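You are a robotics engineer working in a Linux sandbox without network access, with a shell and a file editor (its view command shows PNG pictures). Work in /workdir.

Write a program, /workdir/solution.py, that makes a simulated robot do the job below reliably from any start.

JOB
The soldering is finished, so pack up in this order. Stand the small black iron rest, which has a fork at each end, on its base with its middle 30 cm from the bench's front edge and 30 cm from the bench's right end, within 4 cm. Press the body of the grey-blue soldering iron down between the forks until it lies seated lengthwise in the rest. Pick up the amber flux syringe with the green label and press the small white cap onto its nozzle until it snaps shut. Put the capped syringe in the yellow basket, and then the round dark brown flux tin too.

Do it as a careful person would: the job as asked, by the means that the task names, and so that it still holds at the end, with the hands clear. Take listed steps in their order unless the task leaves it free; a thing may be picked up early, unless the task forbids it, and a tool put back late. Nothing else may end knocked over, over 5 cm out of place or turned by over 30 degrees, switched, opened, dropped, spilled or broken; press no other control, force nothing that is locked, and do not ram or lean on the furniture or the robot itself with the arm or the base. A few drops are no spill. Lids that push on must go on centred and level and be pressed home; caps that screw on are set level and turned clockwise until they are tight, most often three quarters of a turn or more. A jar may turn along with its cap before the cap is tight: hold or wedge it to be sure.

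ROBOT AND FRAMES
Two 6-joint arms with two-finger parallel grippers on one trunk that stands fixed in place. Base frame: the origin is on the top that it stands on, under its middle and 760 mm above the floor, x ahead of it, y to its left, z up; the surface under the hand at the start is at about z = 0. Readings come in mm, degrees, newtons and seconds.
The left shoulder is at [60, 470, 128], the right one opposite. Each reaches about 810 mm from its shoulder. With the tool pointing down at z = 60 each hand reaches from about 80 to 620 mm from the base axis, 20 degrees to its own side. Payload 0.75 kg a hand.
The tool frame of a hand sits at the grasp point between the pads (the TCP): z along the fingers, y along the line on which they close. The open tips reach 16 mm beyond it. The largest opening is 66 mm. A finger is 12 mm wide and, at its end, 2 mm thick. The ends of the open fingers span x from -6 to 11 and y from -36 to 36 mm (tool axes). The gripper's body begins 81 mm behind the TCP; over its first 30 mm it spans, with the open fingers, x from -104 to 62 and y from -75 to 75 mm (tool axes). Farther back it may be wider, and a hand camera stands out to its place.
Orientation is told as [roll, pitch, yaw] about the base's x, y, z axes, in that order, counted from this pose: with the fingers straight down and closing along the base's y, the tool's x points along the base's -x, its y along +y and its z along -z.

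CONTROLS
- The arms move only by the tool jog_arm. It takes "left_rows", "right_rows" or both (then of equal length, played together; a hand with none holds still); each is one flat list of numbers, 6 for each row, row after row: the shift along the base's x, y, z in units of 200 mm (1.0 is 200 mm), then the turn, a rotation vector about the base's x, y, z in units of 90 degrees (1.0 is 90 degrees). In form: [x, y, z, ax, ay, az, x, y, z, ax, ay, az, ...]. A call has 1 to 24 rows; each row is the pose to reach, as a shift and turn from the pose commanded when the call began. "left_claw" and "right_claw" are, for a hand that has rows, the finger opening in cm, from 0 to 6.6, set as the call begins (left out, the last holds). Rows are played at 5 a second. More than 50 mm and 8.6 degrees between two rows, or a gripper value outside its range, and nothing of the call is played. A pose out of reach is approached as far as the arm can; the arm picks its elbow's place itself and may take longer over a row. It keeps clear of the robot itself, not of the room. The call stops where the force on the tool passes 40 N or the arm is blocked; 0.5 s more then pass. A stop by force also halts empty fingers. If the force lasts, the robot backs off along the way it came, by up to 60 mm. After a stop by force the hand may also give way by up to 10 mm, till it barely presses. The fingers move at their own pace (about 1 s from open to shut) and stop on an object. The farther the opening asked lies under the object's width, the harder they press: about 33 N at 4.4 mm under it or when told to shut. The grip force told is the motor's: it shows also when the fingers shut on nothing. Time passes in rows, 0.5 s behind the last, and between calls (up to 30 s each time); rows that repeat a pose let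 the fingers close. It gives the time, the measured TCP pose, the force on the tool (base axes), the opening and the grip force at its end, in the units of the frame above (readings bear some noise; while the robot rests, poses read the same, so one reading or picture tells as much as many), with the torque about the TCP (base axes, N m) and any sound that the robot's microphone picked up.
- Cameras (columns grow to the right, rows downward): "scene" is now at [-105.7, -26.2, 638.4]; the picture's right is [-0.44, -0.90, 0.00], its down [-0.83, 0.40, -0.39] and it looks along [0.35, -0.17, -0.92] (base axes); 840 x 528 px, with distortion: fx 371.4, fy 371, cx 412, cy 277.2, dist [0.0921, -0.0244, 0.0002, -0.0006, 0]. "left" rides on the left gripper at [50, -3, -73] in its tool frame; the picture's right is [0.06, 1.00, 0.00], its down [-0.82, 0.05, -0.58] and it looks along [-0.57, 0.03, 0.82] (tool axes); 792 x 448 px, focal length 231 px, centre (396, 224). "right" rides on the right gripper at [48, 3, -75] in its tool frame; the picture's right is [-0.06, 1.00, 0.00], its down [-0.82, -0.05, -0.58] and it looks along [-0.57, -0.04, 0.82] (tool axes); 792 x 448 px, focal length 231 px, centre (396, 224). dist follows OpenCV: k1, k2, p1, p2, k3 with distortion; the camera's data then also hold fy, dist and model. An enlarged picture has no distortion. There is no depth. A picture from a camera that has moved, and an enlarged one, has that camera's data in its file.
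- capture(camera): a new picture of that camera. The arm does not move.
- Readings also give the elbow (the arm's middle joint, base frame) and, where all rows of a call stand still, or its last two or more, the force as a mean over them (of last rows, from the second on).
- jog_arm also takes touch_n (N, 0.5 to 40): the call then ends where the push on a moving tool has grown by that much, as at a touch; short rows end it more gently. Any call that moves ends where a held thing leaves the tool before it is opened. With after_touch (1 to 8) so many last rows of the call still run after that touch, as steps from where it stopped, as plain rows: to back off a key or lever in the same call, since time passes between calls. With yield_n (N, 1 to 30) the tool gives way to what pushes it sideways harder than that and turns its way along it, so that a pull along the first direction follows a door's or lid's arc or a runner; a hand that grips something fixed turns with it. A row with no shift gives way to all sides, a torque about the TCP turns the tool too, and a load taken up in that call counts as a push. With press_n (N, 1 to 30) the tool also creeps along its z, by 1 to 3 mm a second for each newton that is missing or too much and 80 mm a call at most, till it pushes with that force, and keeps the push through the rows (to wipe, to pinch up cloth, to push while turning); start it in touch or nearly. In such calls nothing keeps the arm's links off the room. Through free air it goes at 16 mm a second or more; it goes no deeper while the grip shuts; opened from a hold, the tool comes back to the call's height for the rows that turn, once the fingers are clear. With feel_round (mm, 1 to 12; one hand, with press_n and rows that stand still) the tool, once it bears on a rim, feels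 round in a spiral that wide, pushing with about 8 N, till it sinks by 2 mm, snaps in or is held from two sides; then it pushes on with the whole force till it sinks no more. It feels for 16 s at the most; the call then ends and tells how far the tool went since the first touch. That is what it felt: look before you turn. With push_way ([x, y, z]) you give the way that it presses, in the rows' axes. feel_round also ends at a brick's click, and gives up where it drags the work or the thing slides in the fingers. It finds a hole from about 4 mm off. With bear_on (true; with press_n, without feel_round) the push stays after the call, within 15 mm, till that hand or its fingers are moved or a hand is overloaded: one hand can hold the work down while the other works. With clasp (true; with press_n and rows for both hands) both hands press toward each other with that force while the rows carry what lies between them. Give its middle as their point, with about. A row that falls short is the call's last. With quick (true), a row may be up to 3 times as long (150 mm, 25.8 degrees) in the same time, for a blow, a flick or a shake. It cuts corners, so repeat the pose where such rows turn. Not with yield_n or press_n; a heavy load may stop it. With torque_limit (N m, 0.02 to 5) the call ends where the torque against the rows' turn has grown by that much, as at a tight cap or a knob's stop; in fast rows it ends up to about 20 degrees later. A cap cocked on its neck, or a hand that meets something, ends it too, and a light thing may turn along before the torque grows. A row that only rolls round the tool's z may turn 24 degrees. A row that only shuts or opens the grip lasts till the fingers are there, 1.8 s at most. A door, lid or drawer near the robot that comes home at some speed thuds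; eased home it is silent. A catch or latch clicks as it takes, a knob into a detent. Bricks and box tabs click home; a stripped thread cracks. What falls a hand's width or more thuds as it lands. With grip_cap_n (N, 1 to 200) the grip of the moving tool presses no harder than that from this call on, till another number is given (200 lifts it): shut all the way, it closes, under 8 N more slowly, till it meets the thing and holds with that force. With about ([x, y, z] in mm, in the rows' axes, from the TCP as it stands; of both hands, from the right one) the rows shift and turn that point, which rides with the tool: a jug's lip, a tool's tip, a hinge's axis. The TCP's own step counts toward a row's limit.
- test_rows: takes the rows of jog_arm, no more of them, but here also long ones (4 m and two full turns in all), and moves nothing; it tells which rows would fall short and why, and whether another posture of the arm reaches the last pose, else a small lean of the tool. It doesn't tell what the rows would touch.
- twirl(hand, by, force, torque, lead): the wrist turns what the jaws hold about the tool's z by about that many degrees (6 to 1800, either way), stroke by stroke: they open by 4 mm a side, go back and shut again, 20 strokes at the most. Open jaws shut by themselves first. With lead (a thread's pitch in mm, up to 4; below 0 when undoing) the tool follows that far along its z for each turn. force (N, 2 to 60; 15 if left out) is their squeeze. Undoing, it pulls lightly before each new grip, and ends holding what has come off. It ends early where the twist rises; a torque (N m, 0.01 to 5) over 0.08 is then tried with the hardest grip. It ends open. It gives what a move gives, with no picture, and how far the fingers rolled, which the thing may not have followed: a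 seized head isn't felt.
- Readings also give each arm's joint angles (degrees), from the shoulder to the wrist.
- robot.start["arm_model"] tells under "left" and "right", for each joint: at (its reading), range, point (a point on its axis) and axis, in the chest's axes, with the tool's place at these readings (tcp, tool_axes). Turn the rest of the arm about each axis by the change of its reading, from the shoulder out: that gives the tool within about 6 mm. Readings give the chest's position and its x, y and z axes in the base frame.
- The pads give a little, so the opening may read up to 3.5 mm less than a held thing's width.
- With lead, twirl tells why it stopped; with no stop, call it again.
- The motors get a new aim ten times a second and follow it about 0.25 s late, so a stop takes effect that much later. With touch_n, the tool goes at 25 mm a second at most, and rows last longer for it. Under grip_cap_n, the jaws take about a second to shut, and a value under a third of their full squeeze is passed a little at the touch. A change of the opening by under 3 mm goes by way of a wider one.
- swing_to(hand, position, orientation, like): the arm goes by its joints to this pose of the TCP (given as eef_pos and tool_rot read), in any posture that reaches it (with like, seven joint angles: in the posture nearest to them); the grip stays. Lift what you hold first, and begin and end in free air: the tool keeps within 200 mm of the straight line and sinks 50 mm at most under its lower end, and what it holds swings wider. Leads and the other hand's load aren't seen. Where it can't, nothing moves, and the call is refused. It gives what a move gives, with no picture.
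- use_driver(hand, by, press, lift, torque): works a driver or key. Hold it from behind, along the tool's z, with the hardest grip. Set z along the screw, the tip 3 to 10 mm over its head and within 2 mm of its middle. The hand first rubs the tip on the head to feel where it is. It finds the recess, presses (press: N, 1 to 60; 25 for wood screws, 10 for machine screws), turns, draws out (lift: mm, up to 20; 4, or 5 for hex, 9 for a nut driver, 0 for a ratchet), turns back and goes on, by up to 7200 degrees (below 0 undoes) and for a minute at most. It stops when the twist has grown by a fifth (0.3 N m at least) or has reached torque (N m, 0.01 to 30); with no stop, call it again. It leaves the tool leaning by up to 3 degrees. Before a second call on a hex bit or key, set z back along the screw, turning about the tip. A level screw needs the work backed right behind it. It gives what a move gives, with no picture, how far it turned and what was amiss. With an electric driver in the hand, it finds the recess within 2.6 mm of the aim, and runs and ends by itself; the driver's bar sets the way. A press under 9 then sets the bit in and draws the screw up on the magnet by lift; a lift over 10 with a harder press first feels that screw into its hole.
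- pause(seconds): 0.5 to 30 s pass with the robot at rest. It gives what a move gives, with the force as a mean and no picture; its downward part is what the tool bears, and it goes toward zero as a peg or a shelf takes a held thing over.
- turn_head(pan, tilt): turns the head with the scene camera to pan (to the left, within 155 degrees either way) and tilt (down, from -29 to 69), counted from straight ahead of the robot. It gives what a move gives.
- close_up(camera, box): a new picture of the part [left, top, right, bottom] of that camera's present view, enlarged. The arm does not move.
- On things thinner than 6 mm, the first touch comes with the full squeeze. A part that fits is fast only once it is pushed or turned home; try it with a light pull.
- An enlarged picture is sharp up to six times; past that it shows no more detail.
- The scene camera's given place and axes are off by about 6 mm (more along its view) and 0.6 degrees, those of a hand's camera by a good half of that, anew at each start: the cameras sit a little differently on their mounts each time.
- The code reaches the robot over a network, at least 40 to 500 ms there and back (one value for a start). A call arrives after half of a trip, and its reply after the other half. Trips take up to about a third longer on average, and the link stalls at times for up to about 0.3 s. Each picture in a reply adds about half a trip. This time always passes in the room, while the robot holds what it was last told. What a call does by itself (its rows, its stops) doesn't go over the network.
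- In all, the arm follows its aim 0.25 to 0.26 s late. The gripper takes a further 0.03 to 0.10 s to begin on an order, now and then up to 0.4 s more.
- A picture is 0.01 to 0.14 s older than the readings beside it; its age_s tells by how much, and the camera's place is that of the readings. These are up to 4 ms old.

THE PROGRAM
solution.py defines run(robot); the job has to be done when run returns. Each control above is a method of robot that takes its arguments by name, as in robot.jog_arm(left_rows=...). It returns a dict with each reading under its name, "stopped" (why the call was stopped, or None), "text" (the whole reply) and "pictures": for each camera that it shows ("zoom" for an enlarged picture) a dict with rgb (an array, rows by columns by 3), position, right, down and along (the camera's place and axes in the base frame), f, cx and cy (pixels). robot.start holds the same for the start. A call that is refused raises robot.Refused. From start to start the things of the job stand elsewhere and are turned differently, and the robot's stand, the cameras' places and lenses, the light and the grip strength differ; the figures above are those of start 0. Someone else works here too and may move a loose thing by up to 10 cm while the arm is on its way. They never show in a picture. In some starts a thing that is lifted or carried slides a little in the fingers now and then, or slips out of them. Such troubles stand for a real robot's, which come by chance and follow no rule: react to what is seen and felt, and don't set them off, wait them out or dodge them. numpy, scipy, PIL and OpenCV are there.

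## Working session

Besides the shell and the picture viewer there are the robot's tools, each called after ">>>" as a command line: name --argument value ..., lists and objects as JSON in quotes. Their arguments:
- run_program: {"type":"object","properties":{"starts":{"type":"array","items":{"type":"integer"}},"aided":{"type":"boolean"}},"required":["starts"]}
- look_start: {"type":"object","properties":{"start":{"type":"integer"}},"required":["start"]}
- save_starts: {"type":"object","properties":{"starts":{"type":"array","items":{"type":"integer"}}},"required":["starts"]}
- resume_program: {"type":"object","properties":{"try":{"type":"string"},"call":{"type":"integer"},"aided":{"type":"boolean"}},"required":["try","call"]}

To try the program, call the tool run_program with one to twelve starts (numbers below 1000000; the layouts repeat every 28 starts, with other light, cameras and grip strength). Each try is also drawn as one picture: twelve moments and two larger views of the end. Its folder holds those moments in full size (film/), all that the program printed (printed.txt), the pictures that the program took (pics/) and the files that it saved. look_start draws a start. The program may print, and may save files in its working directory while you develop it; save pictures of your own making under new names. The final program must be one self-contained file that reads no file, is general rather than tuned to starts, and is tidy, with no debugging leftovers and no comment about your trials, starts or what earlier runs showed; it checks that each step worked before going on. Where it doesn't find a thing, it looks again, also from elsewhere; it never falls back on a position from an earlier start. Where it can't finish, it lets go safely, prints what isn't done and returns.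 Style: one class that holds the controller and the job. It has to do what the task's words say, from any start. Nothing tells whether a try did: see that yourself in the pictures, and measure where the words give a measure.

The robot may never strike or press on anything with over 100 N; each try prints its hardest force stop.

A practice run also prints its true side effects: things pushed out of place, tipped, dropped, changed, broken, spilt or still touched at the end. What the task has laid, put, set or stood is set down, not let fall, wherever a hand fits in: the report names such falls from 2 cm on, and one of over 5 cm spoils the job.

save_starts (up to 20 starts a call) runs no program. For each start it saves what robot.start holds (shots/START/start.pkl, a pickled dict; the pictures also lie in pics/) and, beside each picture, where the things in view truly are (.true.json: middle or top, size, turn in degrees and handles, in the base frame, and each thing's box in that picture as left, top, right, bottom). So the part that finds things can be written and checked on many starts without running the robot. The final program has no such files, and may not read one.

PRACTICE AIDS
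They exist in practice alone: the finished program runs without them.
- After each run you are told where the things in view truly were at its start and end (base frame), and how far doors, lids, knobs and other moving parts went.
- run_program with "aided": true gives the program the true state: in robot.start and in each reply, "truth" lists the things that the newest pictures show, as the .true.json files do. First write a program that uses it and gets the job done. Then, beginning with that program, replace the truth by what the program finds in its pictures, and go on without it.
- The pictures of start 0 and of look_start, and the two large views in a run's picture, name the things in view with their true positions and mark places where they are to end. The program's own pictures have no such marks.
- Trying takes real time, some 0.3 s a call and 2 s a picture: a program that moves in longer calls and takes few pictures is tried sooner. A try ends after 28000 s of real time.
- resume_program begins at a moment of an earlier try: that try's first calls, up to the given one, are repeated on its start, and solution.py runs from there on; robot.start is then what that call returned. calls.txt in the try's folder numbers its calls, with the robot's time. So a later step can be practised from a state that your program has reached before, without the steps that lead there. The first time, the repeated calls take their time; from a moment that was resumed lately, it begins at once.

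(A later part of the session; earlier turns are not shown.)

```bash
cd /workdir && ls runs | tail -20 && wc -l src/*.py
```

```text
042_start165
042_start167
042_start168
042_start169
042_start170
042_start171
042_start172
042_start174
043_start175
043_start176
043_start177
043_start178
043_start180
043_start181
043_start182
043_start183
043_start184
043_start185
043_start186
043_start187
  138 src/p0.py
  231 src/p1.py
  286 src/p2.py
  191 src/p3.py
  255 src/p4.py
  220 src/p5.py
  383 src/p6.py
    4 src/p7.py
 1708 total
```

```bash
cd /workdir && cat src/p0*.py src/p3*.py
```

```text
"""Pack up the soldering bench: rest, iron, capped syringe and flux tin.

The head camera is calibrated on the wood grain of the bench, which also gives a map of that grain.
Each hand camera is calibrated on its own fingers and finds its place on the map, which corrects the
motor readings. Things are found by colour and measured by fitting their outlines. Units are mm and
degrees; a pose is a 4 x 4 matrix in the base frame; a hand's pose is that of the point between its
fingertips.
"""
import re
from functools import lru_cache
from itertools import product

import cv2
import numpy as np
from numpy.linalg import inv, norm
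from scipy.ndimage import grey_dilation
from scipy.optimize import least_squares
from scipy.spatial import ConvexHull
from scipy.spatial.transform import Rotation

SIDE = {'right': 1, 'left': -1}
SHOULDER = {hand: np.array([60.0, -470.0 * side, 128.2]) for hand, side in SIDE.items()}
UPPER_ARM = np.array([60.0, 0.0, 300.0])
FOREARM = 300.0
WRIST_TO_TCP = 200.0
TCP_TO_TIPS = np.array([3.3, 0.0, 17.0])
JOINT_LOW = np.array([-170, -100, 22, -170, 15, -170])
JOINT_HIGH = np.array([170, 67, 174, 170, 122, 170])
JOINT_MARGIN = np.array([12, 12, 36, 12, 12, 12])
# How far an arm's model may be off: six joint angles, three shifts of its base and two tilts.
ARM_DOUBT = np.array([1.5, 0.7, 0.7, 4, 1.5, 3, 5, 5, 3, 0.4, 0.4])
STIFFNESS = np.array([1.0, 3.8, 5.5, 1.4, 1.2, 0.2])  # N m for each degree that a command leads its joint
ROW_UNITS = np.array([200, 200, 200, 90, 90, 90])

# The map of the bench has cells of 1 mm; a view from the head is given as its pan and tilt.
MAP_CORNER = np.array([-260, -720])
MAP_SIZE = (780, 1140)
SURVEY_VIEWS = ((80, 69), (35, 42), (-40, 42), (-80, 69), (0, 69))
SEARCH_VIEWS = ((0, 69), (-70, 69), (70, 69))

RIM_HEIGHT = 94
PILE_HEIGHT = RIM_HEIGHT + 20  # allowed for broad things that lie across the basket's rim; slim ones get half
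ROUND = ('cap', 'tin')

# Tones relative to the bench's wood: the usual value and the tolerance.
COLOURS = {
    'wood': ((-0.1, 0.06, 0.0), (0.6, 0.18, 0.035)),
    'black': ((-0.15, -0.25, 0.03), (0.45, 0.13, 0.035)),
    'blue': ((-0.1, -0.55, 0.02), (1.3, 0.17, 0.05)),
    'amber': ((0.25, 0.48, 0.18), (0.6, 0.27, 0.09)),
    'green': ((0.0, -0.35, 0.18), (0.8, 0.2, 0.09)),
    'white': ((0.95, -0.26, 0.03), (0.45, 0.15, 0.05)),
    'brown': ((-0.15, -0.04, 0.052), (0.7, 0.14, 0.03)),
    'yellow': ((0.2, 1.6, 0.9), (1.2, 1.6, 0.75)),
}
# How a thing looks from above: the heights of its origin and of its top, the radius of its corners, the
# least score of a match, and its patches of colour, each as (colour, least x, greatest x, half width).
LOOKS = {
    'basket': (0, RIM_HEIGHT, 38, 0.25, [('yellow', -119, 119, 66)]),
    'syringe': (9, 10, 0, 0.4, [('amber', -36, -15, 9), ('green', -15, 21, 9), ('amber', 21, 36, 9),
                                ('white', 36, 43, 6)]),
    'rest': (0, 8, 5, 0.35, [('black', -56, 56, 23)]),
    'iron': (8.5, 11, 4, 0.5, [('blue', -58, 58, 11)]),
    'tin': (5, 7, 27, 0.33, [('brown', -27, 27, 27)]),
    'cap': (6, 7, 7, 0.5, [('white', -7, 7, 7)]),
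}
# The share of a thing's outline that has to lie on edges for the thing to count as seen, from afar and from close by.
FAR_FIT = {'basket': 0.35, 'syringe': 0.4, 'rest': 0.45, 'iron': 0.42, 'tin': 0.5, 'cap': 0.62}
NEAR_FIT = {'basket': 0.35, 'syringe': 0.42, 'rest': 0.5, 'iron': 0.5, 'tin': 0.45, 'cap': 0.56}

# Where the fingertips take a thing off the bench, in its own frame: the choices of x, the z, and the choices of yaw.
GRIPS = {
    'rest': ((34, -46), 6.5, (90, 270)),
    'iron': ((9,), -5.5, (0, 180)),
    'syringe': ((0,), -5.5, (0, 180)),
    'cap': ((0,), -3.5, range(0, 360, 15)),
    'tin': ((0,), -3.8, range(0, 360, 15)),
}
# Further choices for a thing that lies awkwardly: of sideways lean, of shift along the thing, and of lift.
SPARE_GRIPS = {
    'rest': ((0, 12, -12, 18, -18, 24, -24), (0,), (0, 4)),
    'iron': ((0, 12, -12, 18, -18, 24, -24), (0, -15, 20, -28, 40, -60), (0, 4)),
    'syringe': ((0, 12, -12), (0, -15, 15, -28, 28), (0, 2)),
    'cap': ((0,), (0,), (0, 4)),
    'tin': ((0,), (0,), (0, 4)),
}
WIDTH = {'rest': 8, 'iron': 20, 'syringe': 18, 'cap': 13, 'tin': 53}
FULL_OPENING = 66
OPENING = {'rest': 28, 'iron': 33, 'syringe': 36, 'cap': 33, 'tin': FULL_OPENING}
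IRON_HEIGHT = 17
TIN_THICKNESS = 10

REST_GOAL = (300, 300, 0)  # from the bench's front right corner
IRON_SEAT = (-21, 0, 26.5)  # in the rest's frame
CAP_SEAT = (49, 0, 0)  # in the syringe's frame

PLAY = 20  # how much wider than a thing the fingers open to take it from the other hand
RELEASE = 7  # how far they open to let go where room is short
HOVER = 45  # the height from which a hand first measures a thing
CARRY = 22  # the height to which a load is lifted
SAFE_GAP = 15
WALL_GAP = 5
PILE_GAP = 10
TURNS = sorted(range(-165, 181, 15), key=abs)
ROUNDS = 16  # how often the job is taken up, at most


class PackUp:
    """The controller and the job."""

    def __init__(self, robot):
        self.robot = robot
        self.state = dict(robot.start)
        self.random = np.random.default_rng(0)
        self.shapes = self.make_shapes()
        self.fence = self.skin(self.shapes['fence'])
        self.mount = {camera: np.eye(4) for camera in ('scene', *SIDE)}
        self.arm_error = {hand: np.zeros_like(ARM_DOUBT) for hand in SIDE}
        self.arm_covariance = {hand: np.diag(ARM_DOUBT ** 2) for hand in SIDE}

        self.lead = {hand: np.zeros(6) for hand in SIDE}  # how far each joint's command is ahead of it
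        self.retreat = {}  # where each hand backs off to after trouble
        self.barred = []  # poses that a hand has failed to reach
        self.loads = {hand: {} for hand in SIDE}  # poses of the held things, in their hands' frames
        self.gripped = {}  # the width that each hand has shut on

        self.cells = np.dstack([*(np.indices(MAP_SIZE) + MAP_CORNER[:, None, None]), np.zeros(MAP_SIZE)])
        self.bare = np.zeros(MAP_SIZE, np.uint8)
        self.grain = self.wood = self.corner = self.pile = self.yellow = None
        self.places = {'robot': np.eye(4)}  # poses of what stands or lies on the bench
        self.sightings = {}  # the view in which each thing was found, till it is measured from close by
        self.dropped = set()  # things that may have landed any way up
        self.rolls = dict.fromkeys(LOOKS, 0)

        self.surveyed = self.capped = self.cap_fell = False
        self.cap_sound = None
        self.stowed = {}  # poses of the things put into the basket, in its frame


    # ------------------------------------------------------------------ finding things

    def likeness(self, view, height, colour):
        """How much every second cell of the map, raised to a height, has a colour: from 0 to 1."""
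        cells, hands = self.cells[::2, ::2], self.scenery(*self.places)
        rgb, shown = self.from_above(view, cells, hands)
        wood = self.usual_tones(rgb, self.wood[::2, ::2] & shown)
        rgb, shown = self.from_above(view, cells + (0, 0, height), hands)
        usual, tolerance = COLOURS[colour]
        off = (self.tones(self.blur(rgb, 1.2)) - wood - usual) / tolerance
        return (shown / (1 + np.square(np.square(off)).sum(-1))).astype(np.float32)

    def candidates(self, name, view):
        """Up to five poses on the bench at which the view has the colours of a thing, each with a score."""
        middle, top, radius, least, patches = LOOKS[name]
        cells = self.cells[::2, ::2]
        reach = int(max(np.hypot(high, half) for _, _, high, half in patches) / 2) + 8
        offsets = 2.0 * np.moveaxis(np.mgrid[-reach:reach + 1, -reach:reach + 1, :1], 0, -1)[:, :, 0]
        yaws = np.arange(0, 360, 360 if name in ROUND else 7.5)
        scores = np.zeros((len(yaws), *cells.shape[:2]), np.float32)
        for colour, low, high, half in patches:
            likeness = self.likeness(view, top, colour)
            for score, yaw in zip(scores, yaws):
                x, y, _ = np.moveaxis(self.apply(self.frame(turn=(0, 0, -yaw)), offsets), -1, 0)
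                beyond = norm((np.array([low - x, x - high, abs(y) - half]) + radius).clip(0), axis=0) - radius
                patch, border = abs(beyond + 7) <= 7, abs(beyond - 8) < 5
                score += cv2.filter2D(likeness, -1, patch / patch.sum() - border / border.sum()) / len(patches)
        steeply_seen = norm(cells - view['pose'][:3, 3], axis=-1) < 1.5 * view['pose'][2, 3]
        scores *= steeply_seen & (self.apply(inv(self.corner), cells)[..., :2] > 0).all(-1)
        if name == 'cap':
            scores *= self.blur((self.wood | self.bare)[::2, ::2], 8) > 0.3
        found = []
        for _ in range(5):
            turn, i, j = np.unravel_index(scores.argmax(), scores.shape)
            if scores[turn, i, j] > least:
                found.append((self.frame(cells[i, j] + (0, 0, middle), (0, 0, yaws[turn])), scores[turn, i, j]))
            scores[:, norm(cells - cells[i, j], axis=-1) < 1.5 * reach] = 0
        return found

    def measure(self, name, pose, view, doubt, rise=0, tilt=0):
        """Fit a thing at rest; its place and heading are known to 'doubt', its height to 'rise', its lean to 'tilt'."""
        spread = np.array([(doubt, doubt, rise), (tilt, tilt, 0 if name in ROUND else doubt)]) @ np.square(pose[:3, :3])
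        return self.fit(self.shapes[name], pose, [view], spread.ravel(), self.scenery(name))

    def enlarge(self, view, name, pose):
        """A close-up of a thing that the view shows at about a pose."""
        size = max(norm(part['points'], axis=1).max() for part in self.shapes[name])
        return self.close_up(view, pose[:3, 3], size + 10)

    def measure_any_way(self, name, pose, view, doubt):
        """Fit a thing as it is guessed and end for end, and a cap that has fallen also on its edge or side."""
        guesses = [pose, *(pose @ self.frame((x, 0, 0), (0, 0, 180)) for x in ((0, -12) if name == 'rest' else (0,)))]
        if name == 'cap' and name in self.dropped:
            guesses = [self.frame(pose[:3, 3], (0, 0, yaw)) @ self.frame(turn=(roll - self.rolls[name], 0, 0))
                       for roll, yaw in [(0, 0), *product((47, 90), TURNS)]]
        return self.best(self.measure(name, guess, view, doubt) for guess in guesses)

    def note_place(self, name, pose):
        """Note a thing's pose; of a lying thing, whichever side is up counts as its top."""
        roll = np.degrees(np.arctan2(pose[2, 1], pose[2, 2])) if abs(pose[2, 0]) < 0.8 else 0
        side = 1 if name == 'syringe' else 90
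        roll = side * round(roll / side)
        self.places[name] = pose @ self.frame(turn=(-roll, 0, 0))
        self.roll_shape(name, roll)

    def accept(self, name, view, pose, quality):
        """Say if a fit is good enough; if so, note the thing's place and the view that shows it."""
        if quality > FAR_FIT[name]:
            self.note_place(name, pose)
            self.sightings[name] = view
        return quality > FAR_FIT[name]

    def spot(self, name, view):
        """Say if a new view shows a thing on the bench, and note its place."""
        fits = [(*self.measure_any_way(name, pose, view, 4), score) for pose, score in self.candidates(name, view)
                if all(self.gap(place, parts, pose[None, :3, 3]) > 2 for place, parts in self.scenery(name))]
        for pose, *_ in sorted(fits, key=lambda found: -found[1] - found[2])[:2]:
            detail = self.enlarge(view, name, pose)
            if self.accept(name, detail, *self.measure_any_way(name, pose, detail, 3)):
                return True
        return False

    def find(self, name):
        """Say if the head finds a thing as it looks round, and note its place."""
        return any(self.spot(name, self.look_round(*head)) for head in SEARCH_VIEWS)

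    def seek(self, name):
        """Look from the empty hands, round the mast and the basket, for a thing that the head has not found."""
        basket = self.places['basket'][0, 3]
        for hand, (x, turn) in product(SIDE, ((100, 60), (basket - 80, 0), (basket + 90, 0))):
            if name not in self.places and not self.loads[hand]:
                self.set_claw(hand, FULL_OPENING)
                self.travel(hand, self.pointing_down((x, -170 * SIDE[hand], 180), 180 + turn * SIDE[hand]))
                self.spot(name, self.look(hand))
                self.park(hand)
        self.require(name in self.places, f'the {name} cannot be found')

    def confirm(self, name, pose, least):
        """Say if the head sees a thing at least this well at about a pose, if one is given, and note its place."""
        if pose is None:
            return False
        detail = self.enlarge(self.look_round(*SEARCH_VIEWS[0]), name, pose)
        pose, quality = self.measure(name, pose, detail, 3)
        return quality > least and self.accept(name, detail, pose, quality)

    def review(self, views):
        """Find anew any loose thing at whose place one of the views shows bare wood."""
        wood = np.max([self.blur(self.likeness(view, 8, 'wood'), 2) for view in views], axis=0)
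        for name in [name for name in WIDTH if name in self.places]:
            if wood.flat[norm(self.cells[::2, ::2] - self.places[name][:3, 3], axis=-1).argmin()] > 0.7:
                self.find(name)

    def find_corner(self):
        """The pose of the bench's front right corner, with x leading away from the front edge."""
        wood = self.cells[self.wood]
        white = self.likeness(self.look_round(*SEARCH_VIEWS[0]), 0, 'white') > 0.2
        top = self.cells[self.wood | white.repeat(2, axis=0).repeat(2, axis=1)]
        marks = np.arange(-700, 0, 3)

        def longest_edge(points, yaw):
            counts = np.histogram(points @ self.frame(turn=(0, 0, yaw))[:3, 0], marks)[0]
            rises = counts[2:] - counts[:-2]
            return rises.max(), marks[rises.argmax() + 1], yaw

        _, front, yaw = max(longest_edge(wood, yaw) for yaw in np.arange(-20, 20.1, 0.5))
        _, end, _ = longest_edge(top, yaw + 90)
        return self.frame(turn=(0, 0, yaw)) @ self.frame((front, end, 0))

    def map_basket(self, views):
        """Points on whatever all views show to lie across the basket's rim, and the area of yellow that each shows."""
        level, cells = RIM_HEIGHT + 6, self.apply(inv(self.places['basket']), self.cells[::2, ::2]) * (1, 1, 0)
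        beyond = self.outside(self.shapes['basket'][-1], cells + (0, 0, RIM_HEIGHT))
        pile, areas = beyond < 45, []
        for view in views:
            rgb, shown = self.from_above(view, self.cells[::2, ::2] + (0, 0, level), self.scenery(*self.places))
            yellowness = (rgb[..., :2].min(-1) - rgb[..., 2]) * shown * (beyond < 45)
            yellow = yellowness >= 0.5 * np.percentile(yellowness[beyond < 1], 90)
            bench = (self.likeness(view, level, 'wood') + self.likeness(view, level, 'white') > 0.4) & (beyond > 1)
            blocked = ~yellow & ~bench & shown & (beyond < 45)
            labels = cv2.connectedComponents(blocked.astype(np.uint8))[1]
            large = blocked & (np.bincount(labels.ravel())[labels] > 60)
            pile &= ~shown | (cv2.morphologyEx(large.astype(np.uint8), cv2.MORPH_CLOSE, np.ones((5, 5))) > 0)
            redness = np.log(rgb[yellow & (beyond < 1)] + 10) @ (1, -1, 0)
            areas.append(4 * np.sum(redness < np.median(redness) + 0.14))
        broad = cv2.morphologyEx(pile.astype(np.uint8), cv2.MORPH_OPEN, np.ones((15, 15))) > 0
        layers = ((pile, RIM_HEIGHT), (pile, (RIM_HEIGHT + PILE_HEIGHT) / 2), (broad, PILE_HEIGHT))
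        return np.vstack([cells[mask] + (0, 0, height) for mask, height in layers]), np.array(areas)

    def find_stowed_syringe(self, views):
        """The syringe's pose in the basket: it is bluer than the basket, and redder but for its label."""
        basket, marks = self.places['basket'], np.outer(np.arange(-40, 55, 7.2), (1, 0, 0))
        reds = np.select([abs(marks[:, 0] - 3) < 18, abs(marks[:, 0]) < 36], [-1, 1])
        feet = np.array(list(product(range(-88, 89, 4), range(-32, 33, 4), [12])))
        leans = [self.frame(turn=(0, 0, yaw)) @ self.frame(turn=(0, -rise, 0)) @ self.frame((43, 0, 0))
                 for yaw, rise in product(range(0, 360, 6), range(0, 73, 6))]
        images = [self.blur(view['rgb'], 2.5) + 10 for view in views]
        hues = [np.log(rgb[..., ::2] / rgb[..., 1:2]) for rgb in images]

        def hues_at(points):
            points = self.apply(basket, points)
            return np.array([self.sample(hue, self.project(view, points)) for hue, view in zip(hues, views)])

        def best_foot(lean):
            points = feet[:, None] + self.apply(lean, marks)
            seen = (hues_at(points) - yellow).clip((-0.25, 0), (0.25, 0.6)).sum(0)
            inside = self.outside(self.shapes['hollow'][0], points[:, -1]) < 0
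            near = abs(feet[:, 0] + lean[0, 3] - left_at) < 50
            scores = (inside & near) * (seen[..., 0] @ reds + 0.4 * seen[..., 1].sum(1))
            return basket @ self.frame(feet[scores.argmax()]) @ lean, scores.max()

        left_at = self.stowed['syringe'][0, 3]
        yellow = np.median(hues_at(feet[None, abs(feet[:, 0] - left_at) < 50]), axis=2, keepdims=True)
        guesses = sorted(map(best_foot, leans), key=lambda found: -found[1])[:40]
        screens = [(basket, self.shapes['long walls'])]
        pose, _ = self.best(self.fit(self.shapes['syringe'], guess, views, (2, 2, 2, 0, 3, 3), screens)
                            for guess, _ in guesses)
        return inv(basket) @ pose

    def map_bare(self):
        """The cells of the bench that hold nothing, or just the things of the job."""
        view = self.look_round(*SEARCH_VIEWS[0])
        things = [(pose, self.shapes[name]) for name, pose in self.places.items() if name in WIDTH]
        covered = self.from_above(view, self.cells)[1] & ~self.from_above(view, self.cells, things)[1]
        bare = cv2.morphologyEx((self.wood | covered).astype(np.uint8), cv2.MORPH_CLOSE, np.ones((15, 15)))
        return bare * (self.apply(inv(self.corner), self.cells)[..., :2] > 20).all(-1)

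    def spots(self, radius, near):
        """Points with that much bare bench round them, those near a pose first."""
        spots = self.cells[::25, ::25][cv2.distanceTransform(self.bare, cv2.DIST_L2, 3)[::25, ::25] > radius]
        return spots[norm(spots - near[:3, 3], axis=1).argsort()]
```

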